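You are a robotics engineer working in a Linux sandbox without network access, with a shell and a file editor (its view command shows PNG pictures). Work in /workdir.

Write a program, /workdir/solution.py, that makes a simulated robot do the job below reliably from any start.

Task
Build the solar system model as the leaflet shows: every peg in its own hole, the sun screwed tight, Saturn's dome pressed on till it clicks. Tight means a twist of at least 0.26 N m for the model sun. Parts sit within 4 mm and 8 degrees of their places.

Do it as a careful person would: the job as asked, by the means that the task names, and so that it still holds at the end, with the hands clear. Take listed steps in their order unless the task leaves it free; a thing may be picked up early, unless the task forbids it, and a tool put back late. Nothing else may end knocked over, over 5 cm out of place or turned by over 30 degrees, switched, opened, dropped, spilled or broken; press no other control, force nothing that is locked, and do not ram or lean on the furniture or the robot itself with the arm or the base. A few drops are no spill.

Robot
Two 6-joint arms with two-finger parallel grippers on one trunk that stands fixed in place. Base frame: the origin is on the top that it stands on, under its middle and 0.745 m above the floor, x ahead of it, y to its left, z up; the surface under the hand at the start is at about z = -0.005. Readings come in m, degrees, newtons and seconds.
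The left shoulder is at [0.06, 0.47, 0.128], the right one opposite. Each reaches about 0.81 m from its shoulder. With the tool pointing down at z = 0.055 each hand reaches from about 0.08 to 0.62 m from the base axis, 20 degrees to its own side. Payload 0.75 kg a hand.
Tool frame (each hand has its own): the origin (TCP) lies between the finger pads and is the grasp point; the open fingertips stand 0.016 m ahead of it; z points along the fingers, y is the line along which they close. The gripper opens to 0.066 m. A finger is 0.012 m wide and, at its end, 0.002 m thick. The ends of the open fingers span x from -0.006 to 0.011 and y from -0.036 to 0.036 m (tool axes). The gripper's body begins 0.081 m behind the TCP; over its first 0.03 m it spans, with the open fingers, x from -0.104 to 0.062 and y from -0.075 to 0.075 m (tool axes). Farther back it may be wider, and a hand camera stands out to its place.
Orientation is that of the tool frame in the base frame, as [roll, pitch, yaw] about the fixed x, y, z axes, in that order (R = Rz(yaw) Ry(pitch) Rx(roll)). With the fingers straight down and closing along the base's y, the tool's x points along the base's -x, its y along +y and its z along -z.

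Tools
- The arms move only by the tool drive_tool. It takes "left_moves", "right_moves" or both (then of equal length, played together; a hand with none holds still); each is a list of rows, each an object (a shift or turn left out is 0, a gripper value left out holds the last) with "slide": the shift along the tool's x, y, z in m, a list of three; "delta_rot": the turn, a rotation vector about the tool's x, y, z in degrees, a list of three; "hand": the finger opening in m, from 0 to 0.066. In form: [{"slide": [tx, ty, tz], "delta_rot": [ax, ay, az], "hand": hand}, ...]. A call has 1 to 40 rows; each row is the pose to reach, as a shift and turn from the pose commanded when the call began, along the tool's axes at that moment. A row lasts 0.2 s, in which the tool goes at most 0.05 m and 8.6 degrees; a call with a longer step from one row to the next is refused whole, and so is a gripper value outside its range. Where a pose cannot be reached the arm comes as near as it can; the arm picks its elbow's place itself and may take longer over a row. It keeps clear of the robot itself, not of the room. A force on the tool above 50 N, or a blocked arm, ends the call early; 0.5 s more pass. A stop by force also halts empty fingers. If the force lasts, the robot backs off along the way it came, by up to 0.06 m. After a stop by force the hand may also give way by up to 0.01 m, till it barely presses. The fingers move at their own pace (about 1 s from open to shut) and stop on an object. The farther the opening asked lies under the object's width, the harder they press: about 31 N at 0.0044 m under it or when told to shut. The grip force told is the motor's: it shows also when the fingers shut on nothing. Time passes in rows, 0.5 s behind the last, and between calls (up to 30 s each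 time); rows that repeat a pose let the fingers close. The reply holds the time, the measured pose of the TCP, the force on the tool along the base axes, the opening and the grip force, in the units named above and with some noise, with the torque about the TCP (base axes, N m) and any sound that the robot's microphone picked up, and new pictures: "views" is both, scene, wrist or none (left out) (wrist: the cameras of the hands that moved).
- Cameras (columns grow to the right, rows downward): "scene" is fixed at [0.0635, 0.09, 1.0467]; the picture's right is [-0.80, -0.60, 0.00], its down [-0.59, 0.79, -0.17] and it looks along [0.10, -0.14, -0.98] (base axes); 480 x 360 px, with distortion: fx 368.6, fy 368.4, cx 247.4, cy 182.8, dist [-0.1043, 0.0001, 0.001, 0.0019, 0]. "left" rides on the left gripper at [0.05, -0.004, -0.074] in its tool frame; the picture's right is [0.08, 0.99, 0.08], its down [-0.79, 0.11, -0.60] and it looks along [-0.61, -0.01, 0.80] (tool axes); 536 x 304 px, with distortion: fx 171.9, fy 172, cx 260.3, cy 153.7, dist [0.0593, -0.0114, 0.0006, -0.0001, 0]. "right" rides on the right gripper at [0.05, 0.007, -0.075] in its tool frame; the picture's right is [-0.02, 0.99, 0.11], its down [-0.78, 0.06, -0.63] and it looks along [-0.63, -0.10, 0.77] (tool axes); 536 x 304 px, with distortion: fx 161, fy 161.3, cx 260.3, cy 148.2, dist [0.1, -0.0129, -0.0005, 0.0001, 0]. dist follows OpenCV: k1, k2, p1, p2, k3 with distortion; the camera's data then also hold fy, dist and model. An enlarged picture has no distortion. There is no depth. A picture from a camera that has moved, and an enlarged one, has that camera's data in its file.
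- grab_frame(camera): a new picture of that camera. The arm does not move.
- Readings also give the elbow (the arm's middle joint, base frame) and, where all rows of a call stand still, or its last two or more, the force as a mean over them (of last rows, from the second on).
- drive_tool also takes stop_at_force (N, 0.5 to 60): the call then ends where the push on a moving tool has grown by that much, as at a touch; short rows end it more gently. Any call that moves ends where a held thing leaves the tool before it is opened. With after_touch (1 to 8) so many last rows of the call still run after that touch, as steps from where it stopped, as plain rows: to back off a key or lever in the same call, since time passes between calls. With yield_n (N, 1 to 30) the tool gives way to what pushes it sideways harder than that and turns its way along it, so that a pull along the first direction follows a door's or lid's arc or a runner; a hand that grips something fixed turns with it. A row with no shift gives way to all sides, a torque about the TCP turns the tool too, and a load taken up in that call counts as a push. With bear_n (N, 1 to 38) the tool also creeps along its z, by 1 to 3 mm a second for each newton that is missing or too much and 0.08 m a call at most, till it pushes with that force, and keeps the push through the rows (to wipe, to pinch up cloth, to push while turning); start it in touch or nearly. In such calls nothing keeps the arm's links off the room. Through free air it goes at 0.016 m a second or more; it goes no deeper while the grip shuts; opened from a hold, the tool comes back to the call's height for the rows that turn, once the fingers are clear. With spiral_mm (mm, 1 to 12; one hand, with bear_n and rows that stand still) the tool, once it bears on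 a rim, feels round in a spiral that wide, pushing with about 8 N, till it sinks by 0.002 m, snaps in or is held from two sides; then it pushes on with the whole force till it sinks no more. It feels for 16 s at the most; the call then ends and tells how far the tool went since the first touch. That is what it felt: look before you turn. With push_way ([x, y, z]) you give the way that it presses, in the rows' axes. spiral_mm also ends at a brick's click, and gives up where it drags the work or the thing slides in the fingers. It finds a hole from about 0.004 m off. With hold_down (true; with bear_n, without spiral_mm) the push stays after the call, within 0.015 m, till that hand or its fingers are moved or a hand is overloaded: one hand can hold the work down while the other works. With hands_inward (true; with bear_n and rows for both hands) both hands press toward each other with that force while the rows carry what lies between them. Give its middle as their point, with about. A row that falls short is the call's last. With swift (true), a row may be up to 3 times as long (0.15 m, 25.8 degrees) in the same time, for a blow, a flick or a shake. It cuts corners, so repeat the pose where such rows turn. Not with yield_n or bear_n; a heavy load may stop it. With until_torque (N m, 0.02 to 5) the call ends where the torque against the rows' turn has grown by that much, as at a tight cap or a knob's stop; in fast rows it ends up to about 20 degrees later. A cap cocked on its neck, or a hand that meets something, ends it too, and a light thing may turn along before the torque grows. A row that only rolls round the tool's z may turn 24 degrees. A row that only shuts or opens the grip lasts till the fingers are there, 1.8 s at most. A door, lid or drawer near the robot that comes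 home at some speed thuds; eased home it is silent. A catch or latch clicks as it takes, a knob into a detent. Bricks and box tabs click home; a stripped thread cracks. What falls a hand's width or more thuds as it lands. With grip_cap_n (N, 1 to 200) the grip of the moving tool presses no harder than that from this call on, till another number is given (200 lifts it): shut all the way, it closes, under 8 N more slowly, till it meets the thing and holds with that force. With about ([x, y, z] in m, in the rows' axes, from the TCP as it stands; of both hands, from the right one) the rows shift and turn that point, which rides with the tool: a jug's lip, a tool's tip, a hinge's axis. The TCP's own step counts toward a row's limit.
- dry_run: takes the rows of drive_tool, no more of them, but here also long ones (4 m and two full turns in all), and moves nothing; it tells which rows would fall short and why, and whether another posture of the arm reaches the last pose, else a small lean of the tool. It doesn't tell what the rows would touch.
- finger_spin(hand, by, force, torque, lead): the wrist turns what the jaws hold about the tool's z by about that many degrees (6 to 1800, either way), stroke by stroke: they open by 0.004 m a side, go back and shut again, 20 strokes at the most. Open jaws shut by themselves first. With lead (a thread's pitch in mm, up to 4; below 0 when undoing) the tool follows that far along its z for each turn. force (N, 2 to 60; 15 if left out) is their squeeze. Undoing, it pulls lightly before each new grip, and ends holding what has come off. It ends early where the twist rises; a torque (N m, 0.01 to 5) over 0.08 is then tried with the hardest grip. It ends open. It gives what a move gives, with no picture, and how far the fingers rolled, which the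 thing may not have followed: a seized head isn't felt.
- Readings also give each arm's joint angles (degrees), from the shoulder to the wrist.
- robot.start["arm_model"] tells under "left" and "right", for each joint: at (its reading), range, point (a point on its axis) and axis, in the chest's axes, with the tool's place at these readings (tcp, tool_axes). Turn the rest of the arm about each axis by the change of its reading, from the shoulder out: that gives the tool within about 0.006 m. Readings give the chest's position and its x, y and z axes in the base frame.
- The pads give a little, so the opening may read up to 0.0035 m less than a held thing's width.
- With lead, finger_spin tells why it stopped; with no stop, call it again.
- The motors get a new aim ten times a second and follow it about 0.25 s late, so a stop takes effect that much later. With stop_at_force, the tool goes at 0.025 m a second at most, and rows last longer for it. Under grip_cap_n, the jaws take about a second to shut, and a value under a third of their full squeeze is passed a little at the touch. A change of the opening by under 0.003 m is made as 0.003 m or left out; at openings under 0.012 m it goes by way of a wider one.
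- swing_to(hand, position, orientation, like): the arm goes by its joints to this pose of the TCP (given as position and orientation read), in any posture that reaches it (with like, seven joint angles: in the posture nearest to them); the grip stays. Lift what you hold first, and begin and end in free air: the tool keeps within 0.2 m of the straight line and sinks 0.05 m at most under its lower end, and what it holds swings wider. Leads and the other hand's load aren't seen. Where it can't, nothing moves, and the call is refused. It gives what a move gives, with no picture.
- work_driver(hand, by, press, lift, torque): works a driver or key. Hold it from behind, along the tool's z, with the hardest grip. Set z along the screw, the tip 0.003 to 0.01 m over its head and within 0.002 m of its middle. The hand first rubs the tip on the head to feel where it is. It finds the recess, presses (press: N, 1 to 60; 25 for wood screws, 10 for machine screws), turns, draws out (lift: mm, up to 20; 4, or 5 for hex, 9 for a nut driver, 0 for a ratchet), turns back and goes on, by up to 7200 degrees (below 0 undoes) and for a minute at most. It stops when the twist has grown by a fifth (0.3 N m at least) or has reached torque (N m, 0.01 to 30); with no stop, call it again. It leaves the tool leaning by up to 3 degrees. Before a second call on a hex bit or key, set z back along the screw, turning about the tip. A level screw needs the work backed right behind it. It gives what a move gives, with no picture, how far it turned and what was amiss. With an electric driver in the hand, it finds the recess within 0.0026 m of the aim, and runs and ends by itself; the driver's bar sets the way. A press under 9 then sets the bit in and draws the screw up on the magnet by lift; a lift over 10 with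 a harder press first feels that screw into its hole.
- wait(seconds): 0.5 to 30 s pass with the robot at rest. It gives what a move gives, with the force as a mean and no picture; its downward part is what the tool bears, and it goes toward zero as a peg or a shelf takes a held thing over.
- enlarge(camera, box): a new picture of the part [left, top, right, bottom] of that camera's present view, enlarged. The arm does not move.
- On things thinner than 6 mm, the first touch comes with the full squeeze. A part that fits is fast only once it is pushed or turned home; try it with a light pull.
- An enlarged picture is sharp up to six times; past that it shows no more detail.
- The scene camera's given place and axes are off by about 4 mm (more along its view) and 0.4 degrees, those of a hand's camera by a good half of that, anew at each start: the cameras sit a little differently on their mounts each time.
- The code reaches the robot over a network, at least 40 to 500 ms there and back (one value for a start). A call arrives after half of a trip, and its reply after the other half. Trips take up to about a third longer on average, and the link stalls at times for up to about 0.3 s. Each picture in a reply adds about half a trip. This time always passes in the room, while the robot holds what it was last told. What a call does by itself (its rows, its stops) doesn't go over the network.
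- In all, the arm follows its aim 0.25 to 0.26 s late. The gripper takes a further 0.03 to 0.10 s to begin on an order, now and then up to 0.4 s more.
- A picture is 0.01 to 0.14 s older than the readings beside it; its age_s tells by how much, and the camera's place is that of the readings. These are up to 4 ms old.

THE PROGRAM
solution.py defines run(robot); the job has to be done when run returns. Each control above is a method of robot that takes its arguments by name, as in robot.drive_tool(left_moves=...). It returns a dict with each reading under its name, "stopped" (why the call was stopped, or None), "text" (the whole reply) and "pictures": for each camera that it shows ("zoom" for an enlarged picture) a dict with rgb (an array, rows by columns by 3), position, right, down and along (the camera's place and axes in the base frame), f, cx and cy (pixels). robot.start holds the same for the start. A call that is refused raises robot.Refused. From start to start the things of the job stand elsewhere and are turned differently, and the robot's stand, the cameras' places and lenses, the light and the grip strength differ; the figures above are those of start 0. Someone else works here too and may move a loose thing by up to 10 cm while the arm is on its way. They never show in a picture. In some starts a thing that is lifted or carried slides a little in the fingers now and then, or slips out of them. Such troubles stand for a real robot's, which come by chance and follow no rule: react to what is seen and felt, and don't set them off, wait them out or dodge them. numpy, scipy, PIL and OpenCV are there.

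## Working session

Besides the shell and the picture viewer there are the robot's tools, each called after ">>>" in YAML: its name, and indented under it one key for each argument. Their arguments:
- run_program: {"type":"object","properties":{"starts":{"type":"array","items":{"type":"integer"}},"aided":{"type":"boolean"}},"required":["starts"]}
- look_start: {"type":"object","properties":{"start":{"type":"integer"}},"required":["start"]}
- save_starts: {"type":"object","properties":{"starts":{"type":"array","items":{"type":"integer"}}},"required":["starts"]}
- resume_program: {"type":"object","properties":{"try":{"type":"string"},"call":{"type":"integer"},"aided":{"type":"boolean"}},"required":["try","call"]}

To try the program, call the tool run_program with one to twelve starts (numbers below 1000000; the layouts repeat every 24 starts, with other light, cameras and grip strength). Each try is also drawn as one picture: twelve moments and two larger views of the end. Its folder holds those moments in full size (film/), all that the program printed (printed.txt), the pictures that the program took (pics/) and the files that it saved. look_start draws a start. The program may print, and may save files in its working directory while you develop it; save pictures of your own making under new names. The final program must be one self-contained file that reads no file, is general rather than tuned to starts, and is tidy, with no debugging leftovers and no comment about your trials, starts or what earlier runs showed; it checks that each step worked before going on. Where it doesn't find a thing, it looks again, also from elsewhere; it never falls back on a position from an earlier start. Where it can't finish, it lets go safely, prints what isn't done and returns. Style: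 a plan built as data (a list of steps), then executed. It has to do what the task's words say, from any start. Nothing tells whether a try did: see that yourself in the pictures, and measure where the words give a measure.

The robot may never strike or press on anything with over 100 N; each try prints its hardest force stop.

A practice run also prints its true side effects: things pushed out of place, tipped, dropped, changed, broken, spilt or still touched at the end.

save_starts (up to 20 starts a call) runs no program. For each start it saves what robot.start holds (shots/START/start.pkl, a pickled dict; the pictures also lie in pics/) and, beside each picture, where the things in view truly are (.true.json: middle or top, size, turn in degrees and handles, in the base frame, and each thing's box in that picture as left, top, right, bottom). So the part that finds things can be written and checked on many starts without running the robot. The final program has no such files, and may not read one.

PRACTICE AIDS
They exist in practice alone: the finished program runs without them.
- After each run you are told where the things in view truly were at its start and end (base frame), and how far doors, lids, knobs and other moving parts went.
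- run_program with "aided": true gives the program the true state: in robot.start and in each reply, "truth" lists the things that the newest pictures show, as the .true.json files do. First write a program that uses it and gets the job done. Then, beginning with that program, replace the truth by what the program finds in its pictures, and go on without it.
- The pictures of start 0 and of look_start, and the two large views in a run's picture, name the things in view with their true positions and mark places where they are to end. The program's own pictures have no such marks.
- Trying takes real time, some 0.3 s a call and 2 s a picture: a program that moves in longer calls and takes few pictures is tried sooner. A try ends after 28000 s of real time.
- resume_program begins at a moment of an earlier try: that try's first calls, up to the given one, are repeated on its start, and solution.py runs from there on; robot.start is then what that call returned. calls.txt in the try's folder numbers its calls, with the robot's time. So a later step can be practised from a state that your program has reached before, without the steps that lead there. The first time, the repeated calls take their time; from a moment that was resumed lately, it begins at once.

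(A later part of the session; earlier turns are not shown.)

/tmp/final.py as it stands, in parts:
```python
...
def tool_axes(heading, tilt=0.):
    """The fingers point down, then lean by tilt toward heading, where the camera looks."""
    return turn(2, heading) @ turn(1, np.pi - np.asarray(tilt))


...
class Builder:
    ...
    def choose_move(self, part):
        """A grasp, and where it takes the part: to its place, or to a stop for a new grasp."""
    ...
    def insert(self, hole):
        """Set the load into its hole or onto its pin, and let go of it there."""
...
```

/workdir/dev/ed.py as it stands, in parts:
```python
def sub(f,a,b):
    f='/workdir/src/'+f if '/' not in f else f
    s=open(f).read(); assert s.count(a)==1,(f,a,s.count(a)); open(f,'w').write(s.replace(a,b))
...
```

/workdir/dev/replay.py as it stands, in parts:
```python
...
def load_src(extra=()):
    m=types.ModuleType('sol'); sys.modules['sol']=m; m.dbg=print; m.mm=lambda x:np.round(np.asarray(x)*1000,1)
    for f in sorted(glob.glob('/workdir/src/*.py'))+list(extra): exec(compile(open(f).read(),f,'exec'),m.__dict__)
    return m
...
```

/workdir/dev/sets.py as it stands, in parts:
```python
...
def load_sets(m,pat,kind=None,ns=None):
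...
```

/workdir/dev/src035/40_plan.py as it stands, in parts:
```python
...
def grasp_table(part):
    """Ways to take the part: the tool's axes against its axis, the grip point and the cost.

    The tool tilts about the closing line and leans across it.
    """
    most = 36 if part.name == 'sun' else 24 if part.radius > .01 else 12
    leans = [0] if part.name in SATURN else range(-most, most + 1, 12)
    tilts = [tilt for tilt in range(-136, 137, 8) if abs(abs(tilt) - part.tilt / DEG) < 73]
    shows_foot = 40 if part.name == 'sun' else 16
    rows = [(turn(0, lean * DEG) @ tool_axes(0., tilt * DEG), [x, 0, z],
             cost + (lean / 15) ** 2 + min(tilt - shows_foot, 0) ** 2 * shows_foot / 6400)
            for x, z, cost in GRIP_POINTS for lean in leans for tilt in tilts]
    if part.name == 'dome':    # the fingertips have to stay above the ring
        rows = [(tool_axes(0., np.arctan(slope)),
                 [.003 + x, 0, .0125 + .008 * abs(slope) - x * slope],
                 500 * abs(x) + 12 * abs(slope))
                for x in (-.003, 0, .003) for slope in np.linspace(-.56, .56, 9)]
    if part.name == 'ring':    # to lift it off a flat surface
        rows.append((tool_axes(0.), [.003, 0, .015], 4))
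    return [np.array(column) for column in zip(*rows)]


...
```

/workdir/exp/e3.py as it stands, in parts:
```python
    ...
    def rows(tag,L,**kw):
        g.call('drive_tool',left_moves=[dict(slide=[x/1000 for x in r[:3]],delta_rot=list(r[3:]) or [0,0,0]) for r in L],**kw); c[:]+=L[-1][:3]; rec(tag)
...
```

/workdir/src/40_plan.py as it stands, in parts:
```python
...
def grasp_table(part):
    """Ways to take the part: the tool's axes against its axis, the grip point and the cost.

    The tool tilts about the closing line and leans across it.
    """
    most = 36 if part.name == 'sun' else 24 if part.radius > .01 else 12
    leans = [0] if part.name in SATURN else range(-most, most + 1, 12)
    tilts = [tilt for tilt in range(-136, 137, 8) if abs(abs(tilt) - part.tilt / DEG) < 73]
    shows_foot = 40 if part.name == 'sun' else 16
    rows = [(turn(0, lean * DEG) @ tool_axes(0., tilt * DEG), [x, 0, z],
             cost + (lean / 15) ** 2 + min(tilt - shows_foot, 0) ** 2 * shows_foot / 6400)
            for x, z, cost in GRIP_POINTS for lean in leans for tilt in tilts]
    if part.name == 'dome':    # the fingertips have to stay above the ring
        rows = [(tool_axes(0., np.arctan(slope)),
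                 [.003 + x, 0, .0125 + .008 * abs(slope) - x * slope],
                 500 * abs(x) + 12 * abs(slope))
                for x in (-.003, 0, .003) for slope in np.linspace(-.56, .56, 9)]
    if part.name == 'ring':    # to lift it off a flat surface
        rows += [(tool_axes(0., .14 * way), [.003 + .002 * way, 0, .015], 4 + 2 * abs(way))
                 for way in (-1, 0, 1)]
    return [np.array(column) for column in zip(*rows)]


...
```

>>> run_program:
  starts: [155,162,153,157]
  aided: true

```text
start 155: the program ran to its end; ended at 481 s after 355 calls; force stops 0; side effects: none; picture: runs/046_start155/film.png
truly, at the start (base frame, m): model venus middle [0.346, 0.325, 0.033], turned -60.0 degrees; model earth middle [0.153, 0.023, 0.028], turned -14.0 degrees; model mars middle [0.45, 0.346, 0.026], turned -82.0 degrees; model jupiter middle [0.454, 0.219, 0.041], turned -141.0 degrees; saturn bowl middle [0.332, -0.179, 0.035], turned 57.0 degrees; model uranus middle [0.317, 0.203, 0.036], turned 170.0 degrees; model neptune middle [0.396, 0.311, 0.036], turned 64.0 degrees; saturn ring middle [0.318, -0.238, 0.019], turned 88.0 degrees; model sun middle [0.403, -0.137, 0.035], turned -59.0 degrees; saturn dome middle [0.4, -0.242, 0.029], turned -93.0 degrees; orbit disc middle [0.337, 0.023, 0.021], turned -93.0 degrees; cream work board middle [0.337, 0.023, 0.012], turned -93.0 degrees; solar system leaflet middle [0.601, 0.009, 0.132], turned -93.0 degrees; pink t-shirt middle [0.342, -0.453, 0.031], its own corners (two of the hem, then the upper outer ends) [[0.343, -0.532, 0.001], [0.338, -0.459, 0.001], [0.443, -0.409, 0.0], [0.263, -0.503, 0.0]], the middle of its top edge [0.369, -0.37, 0.004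], 20% lying open
truly, at the end (base frame, m): model mercury middle [0.227, -0.198, 0.031], turned 63.0 degrees; model venus middle [0.346, 0.325, 0.033], turned -60.0 degrees; model earth middle [0.153, 0.023, 0.028], turned -14.0 degrees; model mars middle [0.45, 0.346, 0.026], turned -82.0 degrees; model jupiter middle [0.454, 0.219, 0.041], turned -141.0 degrees; saturn bowl middle [0.395, -0.042, 0.04], turned 34.0 degrees; model uranus middle [0.317, 0.203, 0.036], turned 170.0 degrees; model neptune middle [0.396, 0.311, 0.036], turned 64.0 degrees; saturn ring middle [0.395, -0.042, 0.06], turned -46.0 degrees; model sun middle [0.403, -0.137, 0.035], turned -59.0 degrees; saturn dome middle [0.395, -0.042, 0.073], turned 158.0 degrees; pink t-shirt middle [0.342, -0.453, 0.031], its own corners (two of the hem, then the upper outer ends) [[0.343, -0.532, 0.001], [0.338, -0.459, 0.001], [0.443, -0.409, 0.0], [0.263, -0.503, 0.0]], the middle of its top edge [0.369, -0.37, 0.004], 20% lying open
Trouble: the ring sits askew in the fingers
The model is built.

start 162: the program ran to its end; ended at 632 s after 466 calls; force stops 0; side effects: none; picture: runs/046_start162/film.png
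truly, at the start (base frame, m): model mercury middle [0.304, -0.309, 0.017], turned -99.0 degrees; model venus middle [0.351, 0.224, 0.025], turned 101.0 degrees; model earth middle [0.218, -0.152, 0.026], turned -152.0 degrees; model jupiter middle [0.457, 0.328, 0.033], turned -178.0 degrees; saturn bowl middle [0.352, -0.127, 0.027], turned -73.0 degrees; model uranus middle [0.276, 0.273, 0.029], turned 104.0 degrees; model neptune middle [0.305, 0.346, 0.028], turned 164.0 degrees; saturn ring middle [0.337, -0.211, 0.011], turned 78.0 degrees; model sun middle [0.428, -0.063, 0.019], turned 72.0 degrees; saturn dome middle [0.419, -0.208, 0.021], turned -88.0 degrees; orbit disc middle [0.333, 0.049, 0.013], turned -88.0 degrees; cream work board middle [0.333, 0.049, 0.004], turned -88.0 degrees; solar system leaflet middle [0.598, 0.028, 0.125], turned -86.0 degrees; pink t-shirt middle [0.38, -0.424, 0.024], its own corners (two of the hem, then the upper outer ends) [[0.387, -0.503, -0.007], [0.376, -0.432, -0.007], [0.477, -0.372, -0.007], [0.305, -0.482, -0.007]], the middle of its top edge [0.399, -0.34, -0.003], 20% lying open
truly, at the end (base frame, m): model mercury middle [0.304, -0.309, 0.017], turned -99.0 degrees; model venus middle [0.351, 0.224, 0.025], turned 101.0 degrees; model mars middle [0.434, 0.237, 0.024], turned 42.0 degrees; model jupiter middle [0.457, 0.328, 0.033], turned -178.0 degrees; saturn bowl middle [0.398, -0.01, 0.032], turned -99.0 degrees; model uranus middle [0.276, 0.273, 0.029], turned 104.0 degrees; model neptune middle [0.305, 0.346, 0.028], turned 164.0 degrees; saturn ring middle [0.398, -0.009, 0.053], turned -13.0 degrees; model sun middle [0.428, -0.063, 0.019], turned 72.0 degrees; saturn dome middle [0.398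, -0.01, 0.065], turned -51.0 degrees; pink t-shirt middle [0.38, -0.424, 0.024], its own corners (two of the hem, then the upper outer ends) [[0.387, -0.503, -0.007], [0.376, -0.432, -0.007], [0.477, -0.372, -0.007], [0.305, -0.482, -0.007]], the middle of its top edge [0.399, -0.34, -0.003], 20% lying open
Trouble: the ring sits askew in the fingers
Trouble: the ring slipped out of the fingers
The model is built.

start 153: the program ran to its end; ended at 431 s after 358 calls; force stops 0; side effects: none; picture: runs/046_start153/film.png
truly, at the start (base frame, m): model mercury middle [0.205, -0.249, 0.023], turned 103.0 degrees; model venus middle [0.286, 0.186, 0.025], turned -97.0 degrees; model earth middle [0.167, -0.284, 0.02], turned -55.0 degrees; model mars middle [0.388, 0.153, 0.024], turned 107.0 degrees; model jupiter middle [0.255, 0.124, 0.033], turned -126.0 degrees; saturn bowl middle [0.297, -0.187, 0.027], turned -66.0 degrees; model uranus middle [0.165, 0.117, 0.028], turned -112.0 degrees; model neptune middle [0.357, 0.178, 0.028], turned -113.0 degrees; model moon middle [0.156, 0.269, 0.002], turned -1.0 degrees; saturn ring middle [0.311, -0.284, 0.011], turned 77.0 degrees; model sun middle [0.432, -0.198, 0.018], turned 1.0 degrees; saturn dome middle [0.391, -0.276, 0.021], turned -85.0 degrees; orbit disc middle [0.291, -0.026, 0.013], turned -85.0 degrees; cream work board middle [0.291, -0.026, 0.005], turned -85.0 degrees; solar system leaflet middle [0.561, -0.018, 0.125], turned -82.0 degrees; pink t-shirt middle [0.366, -0.496, 0.024], its own corners (two of the hem, then the upper outer ends) [[0.378, -0.575, -0.006], [0.363, -0.504, -0.007], [0.459, -0.438, -0.007], [0.295, -0.558, -0.007]], the middle of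 its top edge [0.38, -0.411, -0.003], 20% lying open
truly, at the end (base frame, m): model mercury middle [0.205, -0.248, 0.023], turned 103.0 degrees; model venus middle [0.286, 0.187, 0.025], turned -97.0 degrees; model earth middle [0.167, -0.284, 0.02], turned -55.0 degrees; model mars middle [0.388, 0.153, 0.024], turned 107.0 degrees; model jupiter middle [0.255, 0.124, 0.033], turned -126.0 degrees; saturn bowl middle [0.359, -0.081, 0.032], turned -73.0 degrees; model uranus middle [0.165, 0.117, 0.028], turned -112.0 degrees; model neptune middle [0.357, 0.178, 0.028], turned -113.0 degrees; model moon middle [0.156, 0.269, 0.002], turned -1.0 degrees; saturn ring middle [0.359, -0.081, 0.052], turned 11.0 degrees; model sun middle [0.433, -0.198, 0.018], turned 0.0 degrees; saturn dome middle [0.359, -0.081, 0.065], turned 156.0 degrees; pink t-shirt middle [0.366, -0.496, 0.024], its own corners (two of the hem, then the upper outer ends) [[0.378, -0.575, -0.006], [0.363, -0.504, -0.007], [0.459, -0.438, -0.007], [0.295, -0.558, -0.007]], the middle of its top edge [0.38, -0.411, -0.003], 20% lying open
Trouble: the ring sits askew in the fingers
The model is built.

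start 157: the program ran to its end; ended at 560 s after 361 calls; force stops 0; side effects: none; picture: runs/046_start157/film.png
truly, at the start (base frame, m): model mercury middle [0.119, -0.354, 0.02], turned 151.0 degrees; model venus middle [0.464, 0.138, 0.023], turned -107.0 degrees; model earth middle [0.137, -0.174, 0.023], turned 103.0 degrees; model mars middle [0.366, 0.26, 0.022], turned 167.0 degrees; model jupiter middle [0.356, 0.133, 0.036], turned 107.0 degrees; saturn bowl middle [0.276, -0.248, 0.03], turned -102.0 degrees; model uranus middle [0.166, 0.137, 0.026], turned 76.0 degrees; model neptune middle [0.444, 0.215, 0.031], turned -35.0 degrees; saturn ring middle [0.269, -0.325, 0.014], turned 81.0 degrees; model sun middle [0.342, -0.198, 0.022], turned 99.0 degrees; saturn dome middle [0.35, -0.333, 0.024], turned -96.0 degrees; orbit disc middle [0.3, -0.068, 0.016], turned -96.0 degrees; cream work board middle [0.3, -0.068, 0.008], turned -96.0 degrees; solar system leaflet middle [0.563, -0.095, 0.128], turned -96.0 degrees; pink t-shirt middle [0.281, -0.543, 0.027], its own corners (two of the hem, then the upper outer ends) [[0.278, -0.622, -0.004], [0.277, -0.55, -0.004], [0.384, -0.504, -0.004], [0.199, -0.59, -0.004]], the middle of its top edge [0.312, -0.462, 0.0], 20% lying open
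truly, at the end (base frame, m): model mercury middle [0.119, -0.354, 0.02], turned 151.0 degrees; model venus middle [0.464, 0.138, 0.023], turned -107.0 degrees; model earth middle [0.137, -0.174, 0.023], turned 103.0 degrees; model mars middle [0.366, 0.26, 0.022], turned 167.0 degrees; model jupiter middle [0.356, 0.133, 0.036], turned 107.0 degrees; saturn bowl middle [0.356, -0.135, 0.035], turned 51.0 degrees; model uranus middle [0.166, 0.137, 0.026], turned 76.0 degrees; model neptune middle [0.444, 0.215, 0.031], turned -35.0 degrees; saturn ring middle [0.356, -0.135, 0.056], turned 80.0 degrees; model sun middle [0.343, -0.198, 0.022], turned 99.0 degrees; saturn dome middle [0.356, -0.135, 0.068], turned 150.0 degrees; pink t-shirt middle [0.281, -0.543, 0.027], its own corners (two of the hem, then the upper outer ends) [[0.278, -0.622, -0.004], [0.277, -0.55, -0.004], [0.384, -0.504, -0.004], [0.199, -0.59, -0.004]], the middle of its top edge [0.312, -0.462, 0.0], 20% lying open; orbit disc middle [0.3, -0.067, 0.016], turned -96.0 degrees
Trouble: the ring sits askew in the fingers
The model is built.
```

```bash
cd /workdir && python3 dev/final.py >/dev/null; for d in $(ls -d runs/* | tail -4); do echo == $d; grep -v " down\|travel" $d/dbg.txt | sed -n '/STEP fit ring/,/STEP fit dome/p' | cut -c1-150 | grep -v "  disc\|carry"; done
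```

```text
== runs/046_start153
[219 z167 195s w424] STEP fit ring
[219 z167 195s w424] MOVE ring to ring right cost 0.7 direct 0.7 tilt 8 axis in tool [-0.1392 -0.     -0.9903] [2. 0. 8.]
[223 z168 204s w433]   see ring [-0.3  0.3 -1.7] foot [-0.3  0.3 -1.7] tilt 0.1 match 0.95
[229 z168 213s w448]   shut 0.0535 0.0558 [0.0, 1.1, 3.5]
[231 z169 215s w457]   load [1.6 0.5 7. ] moved [ 0.2  0.5 -1.2] foot [ 0.2  0.5 -1.2] match 0.94 0.0532
[231 z169 215s w457] AXIS [-0.1514 -0.1028 -0.9831] 32.0 0.0532
[232 z169 218s w462] TROUBLE the ring sits askew in the fingers
[232 z169 218s w462] STEP fit ring
[232 z169 218s w462] LAY ring [ 100.  -160.    -0.7] 11
[236 z170 227s w483]   load [2.1 0.3 7.2] moved [ 0.5 -0.2  0.2] foot [ 0.5 -0.2  0.2] match 0.95 0.0538
[236 z170 227s w483] AXIS [-0.1498 -0.1024 -0.9834] 11.4 0.0538
[276 z198 260s w565] found ring[101, -160, -7] t0 m0.98
[276 z198 260s w565] MOVE ring to ring right cost 5.9 direct 5.9 tilt 0 axis in tool [ 0.  0. -1.] [ 3.  0. 15.]
[278 z199 297s w598]   see ring [-0.   0.  -0.2] foot [-0.   0.  -0.2] tilt 0.2 match 0.93
[284 z199 306s w607]   shut 0.0538 0.0558 [1.0, 0.7, 10.8]
[286 z200 308s w613]   load [ 3.1 -0.2 15. ] moved [-0.6 -0.2 -0.5] foot [-0.6 -0.2 -0.5] match 0.93 0.0538
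[286 z200 308s w613] AXIS [-0.0016  0.0017 -1.    ] 32.9 0.0538
[292 z202 318s w639]   see bowl [-0.   0.4  0.3] foot [ 0.3 -0.2  0.3] tilt 0.1 match 0.69
[293 z203 318s w644]   load [ 3.6 -0.1 15.1] moved [0.5 0.1 0.1] foot [0.5 0.1 0.1] match 0.92 0.0538
[293 z203 318s w644] AXIS [-0.0035 -0.0014 -1.    ] 33.3 0.0538
[302 z203 333s w667]   in 0 [  0.2  -0.5 -12. ] of 10.6 [2.5, 3.2, 6.1]
[307 z205 337s w680]   see ring [-0.   0.5 -2.4] foot [-0.   0.5 -2.4] tilt 0.3 match 0.94
[307 z205 337s w680] STEP fit dome
== runs/046_start155
[219 z167 221s w463] STEP fit ring
[219 z167 221s w463] MOVE ring to ring right cost 1.1 direct 1.1 tilt 16 axis in tool [-0.2756 -0.     -0.9613] [2. 0. 8.]
[223 z168 231s w473]   see ring [-0.7  0.6 -1. ] foot [-0.7  0.6 -1. ] tilt 0.1 match 0.96
[229 z168 240s w489]   shut 0.0534 0.0567 [0.6, -1.2, 5.6]
[231 z169 242s w497]   load [ 4.4 -0.4  6.4] moved [ 1.8 -0.4 -2.3] foot [ 1.8 -0.4 -2.3] match 0.95 0.0534
[231 z169 242s w497] AXIS [-0.2838 -0.0694 -0.9564] 32.9 0.0534
[232 z169 246s w502] TROUBLE the ring sits askew in the fingers
[232 z169 246s w502] STEP fit ring
[232 z169 246s w503] LAY ring [ 120.  -160.     7.8] 13
[236 z170 257s w529]   load [ 4.9 -0.1  7. ] moved [0.4 0.3 0.6] foot [0.4 0.3 0.6] match 0.95 0.0538
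[236 z170 257s w529] AXIS [-0.2869 -0.068  -0.9556] 11.6 0.0538
[276 z198 297s w619] found ring[120, -158, 0] t0 m0.98
[276 z198 297s w620] MOVE ring to ring right cost 9.0 direct 9.0 tilt 0 axis in tool [-0.  0. -1.] [ 3.  0. 15.]
[278 z199 337s w652]   see ring [-0.   0.1 -0.3] foot [-0.   0.  -0.3] tilt 0.2 match 0.93
[284 z199 346s w661]   shut 0.0534 0.0567 [1.9, -0.5, 11.8]
[286 z200 348s w667]   load [ 1.6  0.1 15.1] moved [-1.3  0.1 -0.8] foot [-1.3  0.  -0.8] match 0.95 0.0534
[286 z200 348s w667] AXIS [-0.0033  0.0054 -1.    ] 32.5 0.0534
[292 z202 358s w695]   see bowl [0.6 0.4 1. ] foot [ 0.  -0.3  0.9] tilt 0.2 match 0.84
[293 z203 358s w703]   load [ 1.6  0.1 15.3] moved [-0.1  0.   0.2] foot [-0.1  0.   0.2] match 0.95 0.0534
[293 z203 358s w703] AXIS [-0.0045  0.0084 -1.    ] 33.2 0.0534
[300 z203 374s w730]   pressed [ 1.9 -0.  -9.2] [-0.7, -1.8, 11.0]
[300 z203 374s w730]   in 0 [ 1.9 -0.  -9.2] of 10.7 [-0.7, -1.8, 11.0]
[305 z205 379s w745]   see ring [-2.9 -0.5 -2.4] foot [-2.8 -0.5 -2.4] tilt 2.5 match 0.94
[305 z205 379s w745] STEP fit dome
== runs/046_start157
[220 z167 279s w494] STEP fit ring
[220 z167 279s w495] MOVE ring to ring right cost 0.5 direct 0.5 tilt 8 axis in tool [-0.1392 -0.     -0.9903] [2. 0. 8.]
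[224 z168 294s w509]   see ring [ 0.3 -0.6 -1.1] foot [ 0.3 -0.6 -1.1] tilt 0.2 match 0.95
[230 z168 305s w521]   shut 0.0534 0.0561 [-0.2, 0.1, 1.4]
[232 z169 307s w529]   load [1.1 0.  5.7] moved [-0.4  0.  -2.8] foot [-0.4  0.1 -2.8] match 0.95 0.0534
[232 z169 307s w529] AXIS [-0.1402 -0.1327 -0.9812] 33.0 0.0534
[233 z169 311s w535] TROUBLE the ring sits askew in the fingers
[233 z169 311s w535] STEP fit ring
[233 z169 311s w536] LAY ring [  80.  -120.     2.7] 11
[238 z170 327s w567]   load [1.8 0.5 6.8] moved [0.7 0.5 1.1] foot [0.7 0.5 1.1] match 0.96 0.0538
[238 z170 327s w567] AXIS [-0.1414 -0.1312 -0.9812] 10.9 0.0538
[278 z198 368s w650] found ring[80, -122, -4] t0 m0.97
[278 z198 368s w650] MOVE ring to ring right cost 5.4 direct 5.4 tilt 0 axis in tool [ 0. -0. -1.] [ 3.  0. 15.]
[281 z199 400s w676]   see ring [ 0.2 -0.1 -0.5] foot [ 0.2 -0.1 -0.5] tilt 0.1 match 0.93
[287 z199 411s w686]   shut 0.0538 0.0561 [-0.4, 3.7, 7.0]
[289 z200 413s w693]   load [ 3.8  0.2 14.6] moved [ 0.2  0.2 -0.9] foot [ 0.3  0.2 -0.9] match 0.93 0.0538
[289 z200 413s w693] AXIS [-0.0081 -0.0015 -1.    ] 33.0 0.0538
[295 z202 426s w725]   see bowl [ 0.   0.8 -0.6] foot [-1.   0.9 -0.6] tilt 1.6 match 0.71
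[296 z203 426s w731]   load [ 3.8  0.  14.7] moved [ 0.1 -0.2  0.1] foot [ 0.1 -0.2  0.1] match 0.94 0.0538
[296 z203 426s w731] AXIS [-0.0059 -0.0005 -1.    ] 32.5 0.0538
[305 z203 445s w760]   in 0 [  0.3  -0.1 -11.8] of 10.6 [2.0, 1.2, 6.1]
[310 z205 450s w775]   see ring [-0.5  0.4 -1.5] foot [-0.4  0.4 -1.5] tilt 0.1 match 0.93
[310 z205 450s w775] STEP fit dome
== runs/046_start162
[220 z167 214s w442] STEP fit ring
[220 z167 214s w443] MOVE ring to ring right cost 1.4 direct 1.4 tilt 16 axis in tool [-0.2756 -0.     -0.9613] [2. 0. 8.]
[224 z168 224s w452]   see ring [-0.1  0.7 -1.3] foot [-0.1  0.7 -1.3] tilt 0.1 match 0.95
[230 z168 233s w463]   shut 0.0539 0.0563 [-1.7, -0.9, 1.4]
[232 z169 235s w470]   load [ 2.5 -0.1  7.9] moved [-0.1 -0.1 -1.3] foot [-0.1 -0.1 -1.3] match 0.96 0.0539
[232 z169 235s w470] AXIS [-0.2761 -0.07   -0.9586] 32.7 0.0539
[233 z169 238s w475] TROUBLE the ring sits askew in the fingers
[233 z169 238s w475] STEP fit ring
[233 z169 238s w476] LAY ring [ 120.  -160.     0.3] 12
[237 z170 249s w500]   load [ 2.6 -0.1  8.3] moved [0.1 0.  0.3] foot [0.1 0.  0.3] match 0.95 0.0542
[237 z170 249s w500] AXIS [-0.2755 -0.0719 -0.9586] 11.5 0.0542
[277 z198 286s w590] found ring[121, -160, -8] t0 m0.98
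[277 z198 286s w590] MOVE ring to ring right cost 40.7 direct 40.7 tilt 8 axis in tool [ 0.1392 -0.     -0.9903] [-1.  0. 12.]
[279 z199 325s w623]   see ring [-0.3  0.5  0.4] foot [-0.3  0.5  0.4] tilt 0.2 match 0.96
[285 z199 334s w632]   shut 0.053 0.0563 [-3.2, -2.6, 16.7]
[287 z200 336s w638]   load [-0.1 -0.  15. ] moved [-0.  -0.  -0.8] foot [-0.1 -0.  -0.8] match 0.96 0.053
[287 z200 336s w638] AXIS [ 0.1487 -0.0012 -0.9889] 32.8 0.053
[291 z200 347s w662]    >> drive_tool stopped in row 5 (right hand): the held thing left the tool; the commanded pose is now the measured one | stoppe
[293 z202 347s w667]   see bowl [0.3 0.3 0.7] foot [-0.2 -0.3  0.7] tilt 0.5 match 0.81
[294 z202 352s w670] TROUBLE the ring slipped out of the fingers
[294 z202 352s w670] STEP fit ring
[327 z230 374s w733] found ring[360, -40, 19] t0 m0.94
[327 z230 374s w733] MOVE ring to ring right cost 33.5 direct 33.5 tilt 8 axis in tool [ 0.1392 -0.     -0.9903] [-1.  0. 12.]
[331 z231 418s w770]   see ring [-0.1 -0.  -0.9] foot [-0.1 -0.  -0.9] tilt 0.2 match 0.94
[337 z231 427s w783]   shut 0.0539 0.0563 [-3.9, -5.9, 4.5]
[339 z232 429s w791]   load [-1.5  0.2 14.9] moved [ 0.1  0.2 -0.9] foot [ 0.1  0.2 -0.9] match 0.93 0.0539
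[339 z232 429s w791] AXIS [ 0.149   0.0111 -0.9888] 33.1 0.0539
[345 z234 438s w819]   see bowl [-0.3 -0.   0.2] foot [-0.  -0.3  0.2] tilt 0.1 match 0.83
[346 z235 438s w824]   load [-1.7  0.4 15.6] moved [-0.2  0.2  0.6] foot [-0.2  0.2  0.6] match 0.95 0.0539
[346 z235 438s w824] AXIS [ 0.1498  0.0085 -0.9887] 32.6 0.0539
[355 z235 456s w849]   pressed [ 1.   1.9 -7. ] [2.0, 2.1, 6.7]
[355 z235 456s w849]   in 0 [ 1.   1.9 -7. ] of 10.7 [2.0, 2.1, 6.7]
[360 z237 460s w860]   see ring [0.3 0.2 4.9] foot [-0.3 -0.   5. ] tilt 21.7 match 0.96
[364 z239 473s w871] inspected ring [392.5 -14.7  59.7] [0.3305 0.1335 0.9343] 0.95 2
[364 z239 473s w871] MOVE ring to ring right cost 3.2 direct 3.2 tilt 17 axis in tool [-0.5299  0.     -0.848 ] [2. 0. 8.]
[366 z240 476s w875]   see ring [ 0.   0.3 -0.3] foot [ 0.   0.3 -0.3] tilt 21.0 match 0.96
[372 z240 485s w883]   shut 0.0546 0.0563 [1.2, 2.1, 0.5]
[374 z241 487s w890]   load [ 1.  -0.1  5.5] moved [-0.  -0.1 -0.5] foot [-0.  -0.1 -0.5] match 0.94 0.0546
[374 z241 487s w890] AXIS [-0.5264  0.03   -0.8497] 33.2 0.0546
[380 z243 496s w911]   see bowl [ 0.  -0.5 -1. ] foot [-0.  -0.1 -1. ] tilt 0.4 match 0.65
[381 z244 496s w916]   load [0.6 0.1 5.3] moved [-0.4  0.3 -0.2] foot [-0.4  0.3 -0.2] match 0.91 0.0546
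[381 z244 496s w916] AXIS [-0.5264  0.0303 -0.8497] 33.1 0.0546
[388 z244 510s w933]   in 0 [ 1.3  1.2 -0.5] of 10.7 [0.8, 1.4, 5.0]
[392 z246 513s w945]   see bowl [-0.  -0.   0.1] foot [-0.3 -0.1  0.1] tilt 0.4 match 0.69
[393 z247 513s w950]   load [1.  0.3 5.5] moved [0.3 0.2 0.2] foot [0.3 0.2 0.2] match 0.93 0.0546
[393 z247 513s w950] AXIS [-0.5252  0.0307 -0.8504] 33.2 0.0546
[402 z247 528s w971]   in 1 [  0.    0.7 -11.4] of 10.7 [0.7, 0.9, 4.2]
[407 z249 534s w984]   see ring [ 0.3  2.2 -1.2] foot [ 0.3  2.2 -1.2] tilt 0.1 match 0.96
[407 z249 534s w984] STEP fit dome
```

```bash
cd /workdir && export OMP_NUM_THREADS=1 && PYTHONPATH=dev python3 - <<'E'
from ed import sub
sub('40_plan.py', """        rows.append((tool_axes(0.), [.003, 0, .015], 4))
""", """        rows += [(tool_axes(0., .14 * way), [.003 + .002 * way, 0, .015], 4 + 2 * abs(way))
                 for way in (-1, 0, 1)]
""")
E
cat > exp/mv.py <<'E'
import sys,time; sys.path.insert(0,'/workdir/dev')
from sets import *
m=load_src()
for s,b,vs in load_sets(m,'046_','move'):
    if s['names']==['ring']: print(s['id'],end=' '); b.choose_move(b.parts['ring'])
E
python3 exp/mv.py; python3 dev/final.py; cp solution.py dev/final047.py; cp -r src dev/src047
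```

```text
046s153:219 MOVE ring to ring right cost 0.7 direct 0.7 tilt 8 axis in tool [-0.1392 -0.     -0.9903] [2. 0. 8.]
046s153:276 MOVE ring to ring right cost 5.9 direct 5.9 tilt 0 axis in tool [ 0.  0. -1.] [ 3.  0. 15.]
046s155:219 MOVE ring to ring right cost 1.1 direct 1.1 tilt 16 axis in tool [-0.2756 -0.     -0.9613] [2. 0. 8.]
046s155:276 MOVE ring to ring right cost 9.0 direct 9.0 tilt 0 axis in tool [-0.  0. -1.] [ 3.  0. 15.]
046s157:220 MOVE ring to ring right cost 0.5 direct 0.5 tilt 8 axis in tool [-0.1392 -0.     -0.9903] [2. 0. 8.]
046s157:278 MOVE ring to ring right cost 5.4 direct 5.4 tilt 0 axis in tool [ 0. -0. -1.] [ 3.  0. 15.]
046s162:220 MOVE ring to ring right cost 1.4 direct 1.4 tilt 16 axis in tool [-0.2756 -0.     -0.9613] [2. 0. 8.]
046s162:277 MOVE ring to ring right cost 23.2 direct 23.2 tilt 8 axis in tool [ 0.1395 -0.     -0.9902] [ 1.  0. 15.]
046s162:327 MOVE ring to ring right cost 14.4 direct 14.4 tilt 8 axis in tool [ 0.1395 -0.     -0.9902] [ 1.  0. 15.]
046s162:364 MOVE ring to ring right cost 3.2 direct 3.2 tilt 17 axis in tool [-0.5299  0.     -0.848 ] [2. 0. 8.]
1792 lines; 0 over 100
unused def run
UNDEFINED run {'trouble'}
```

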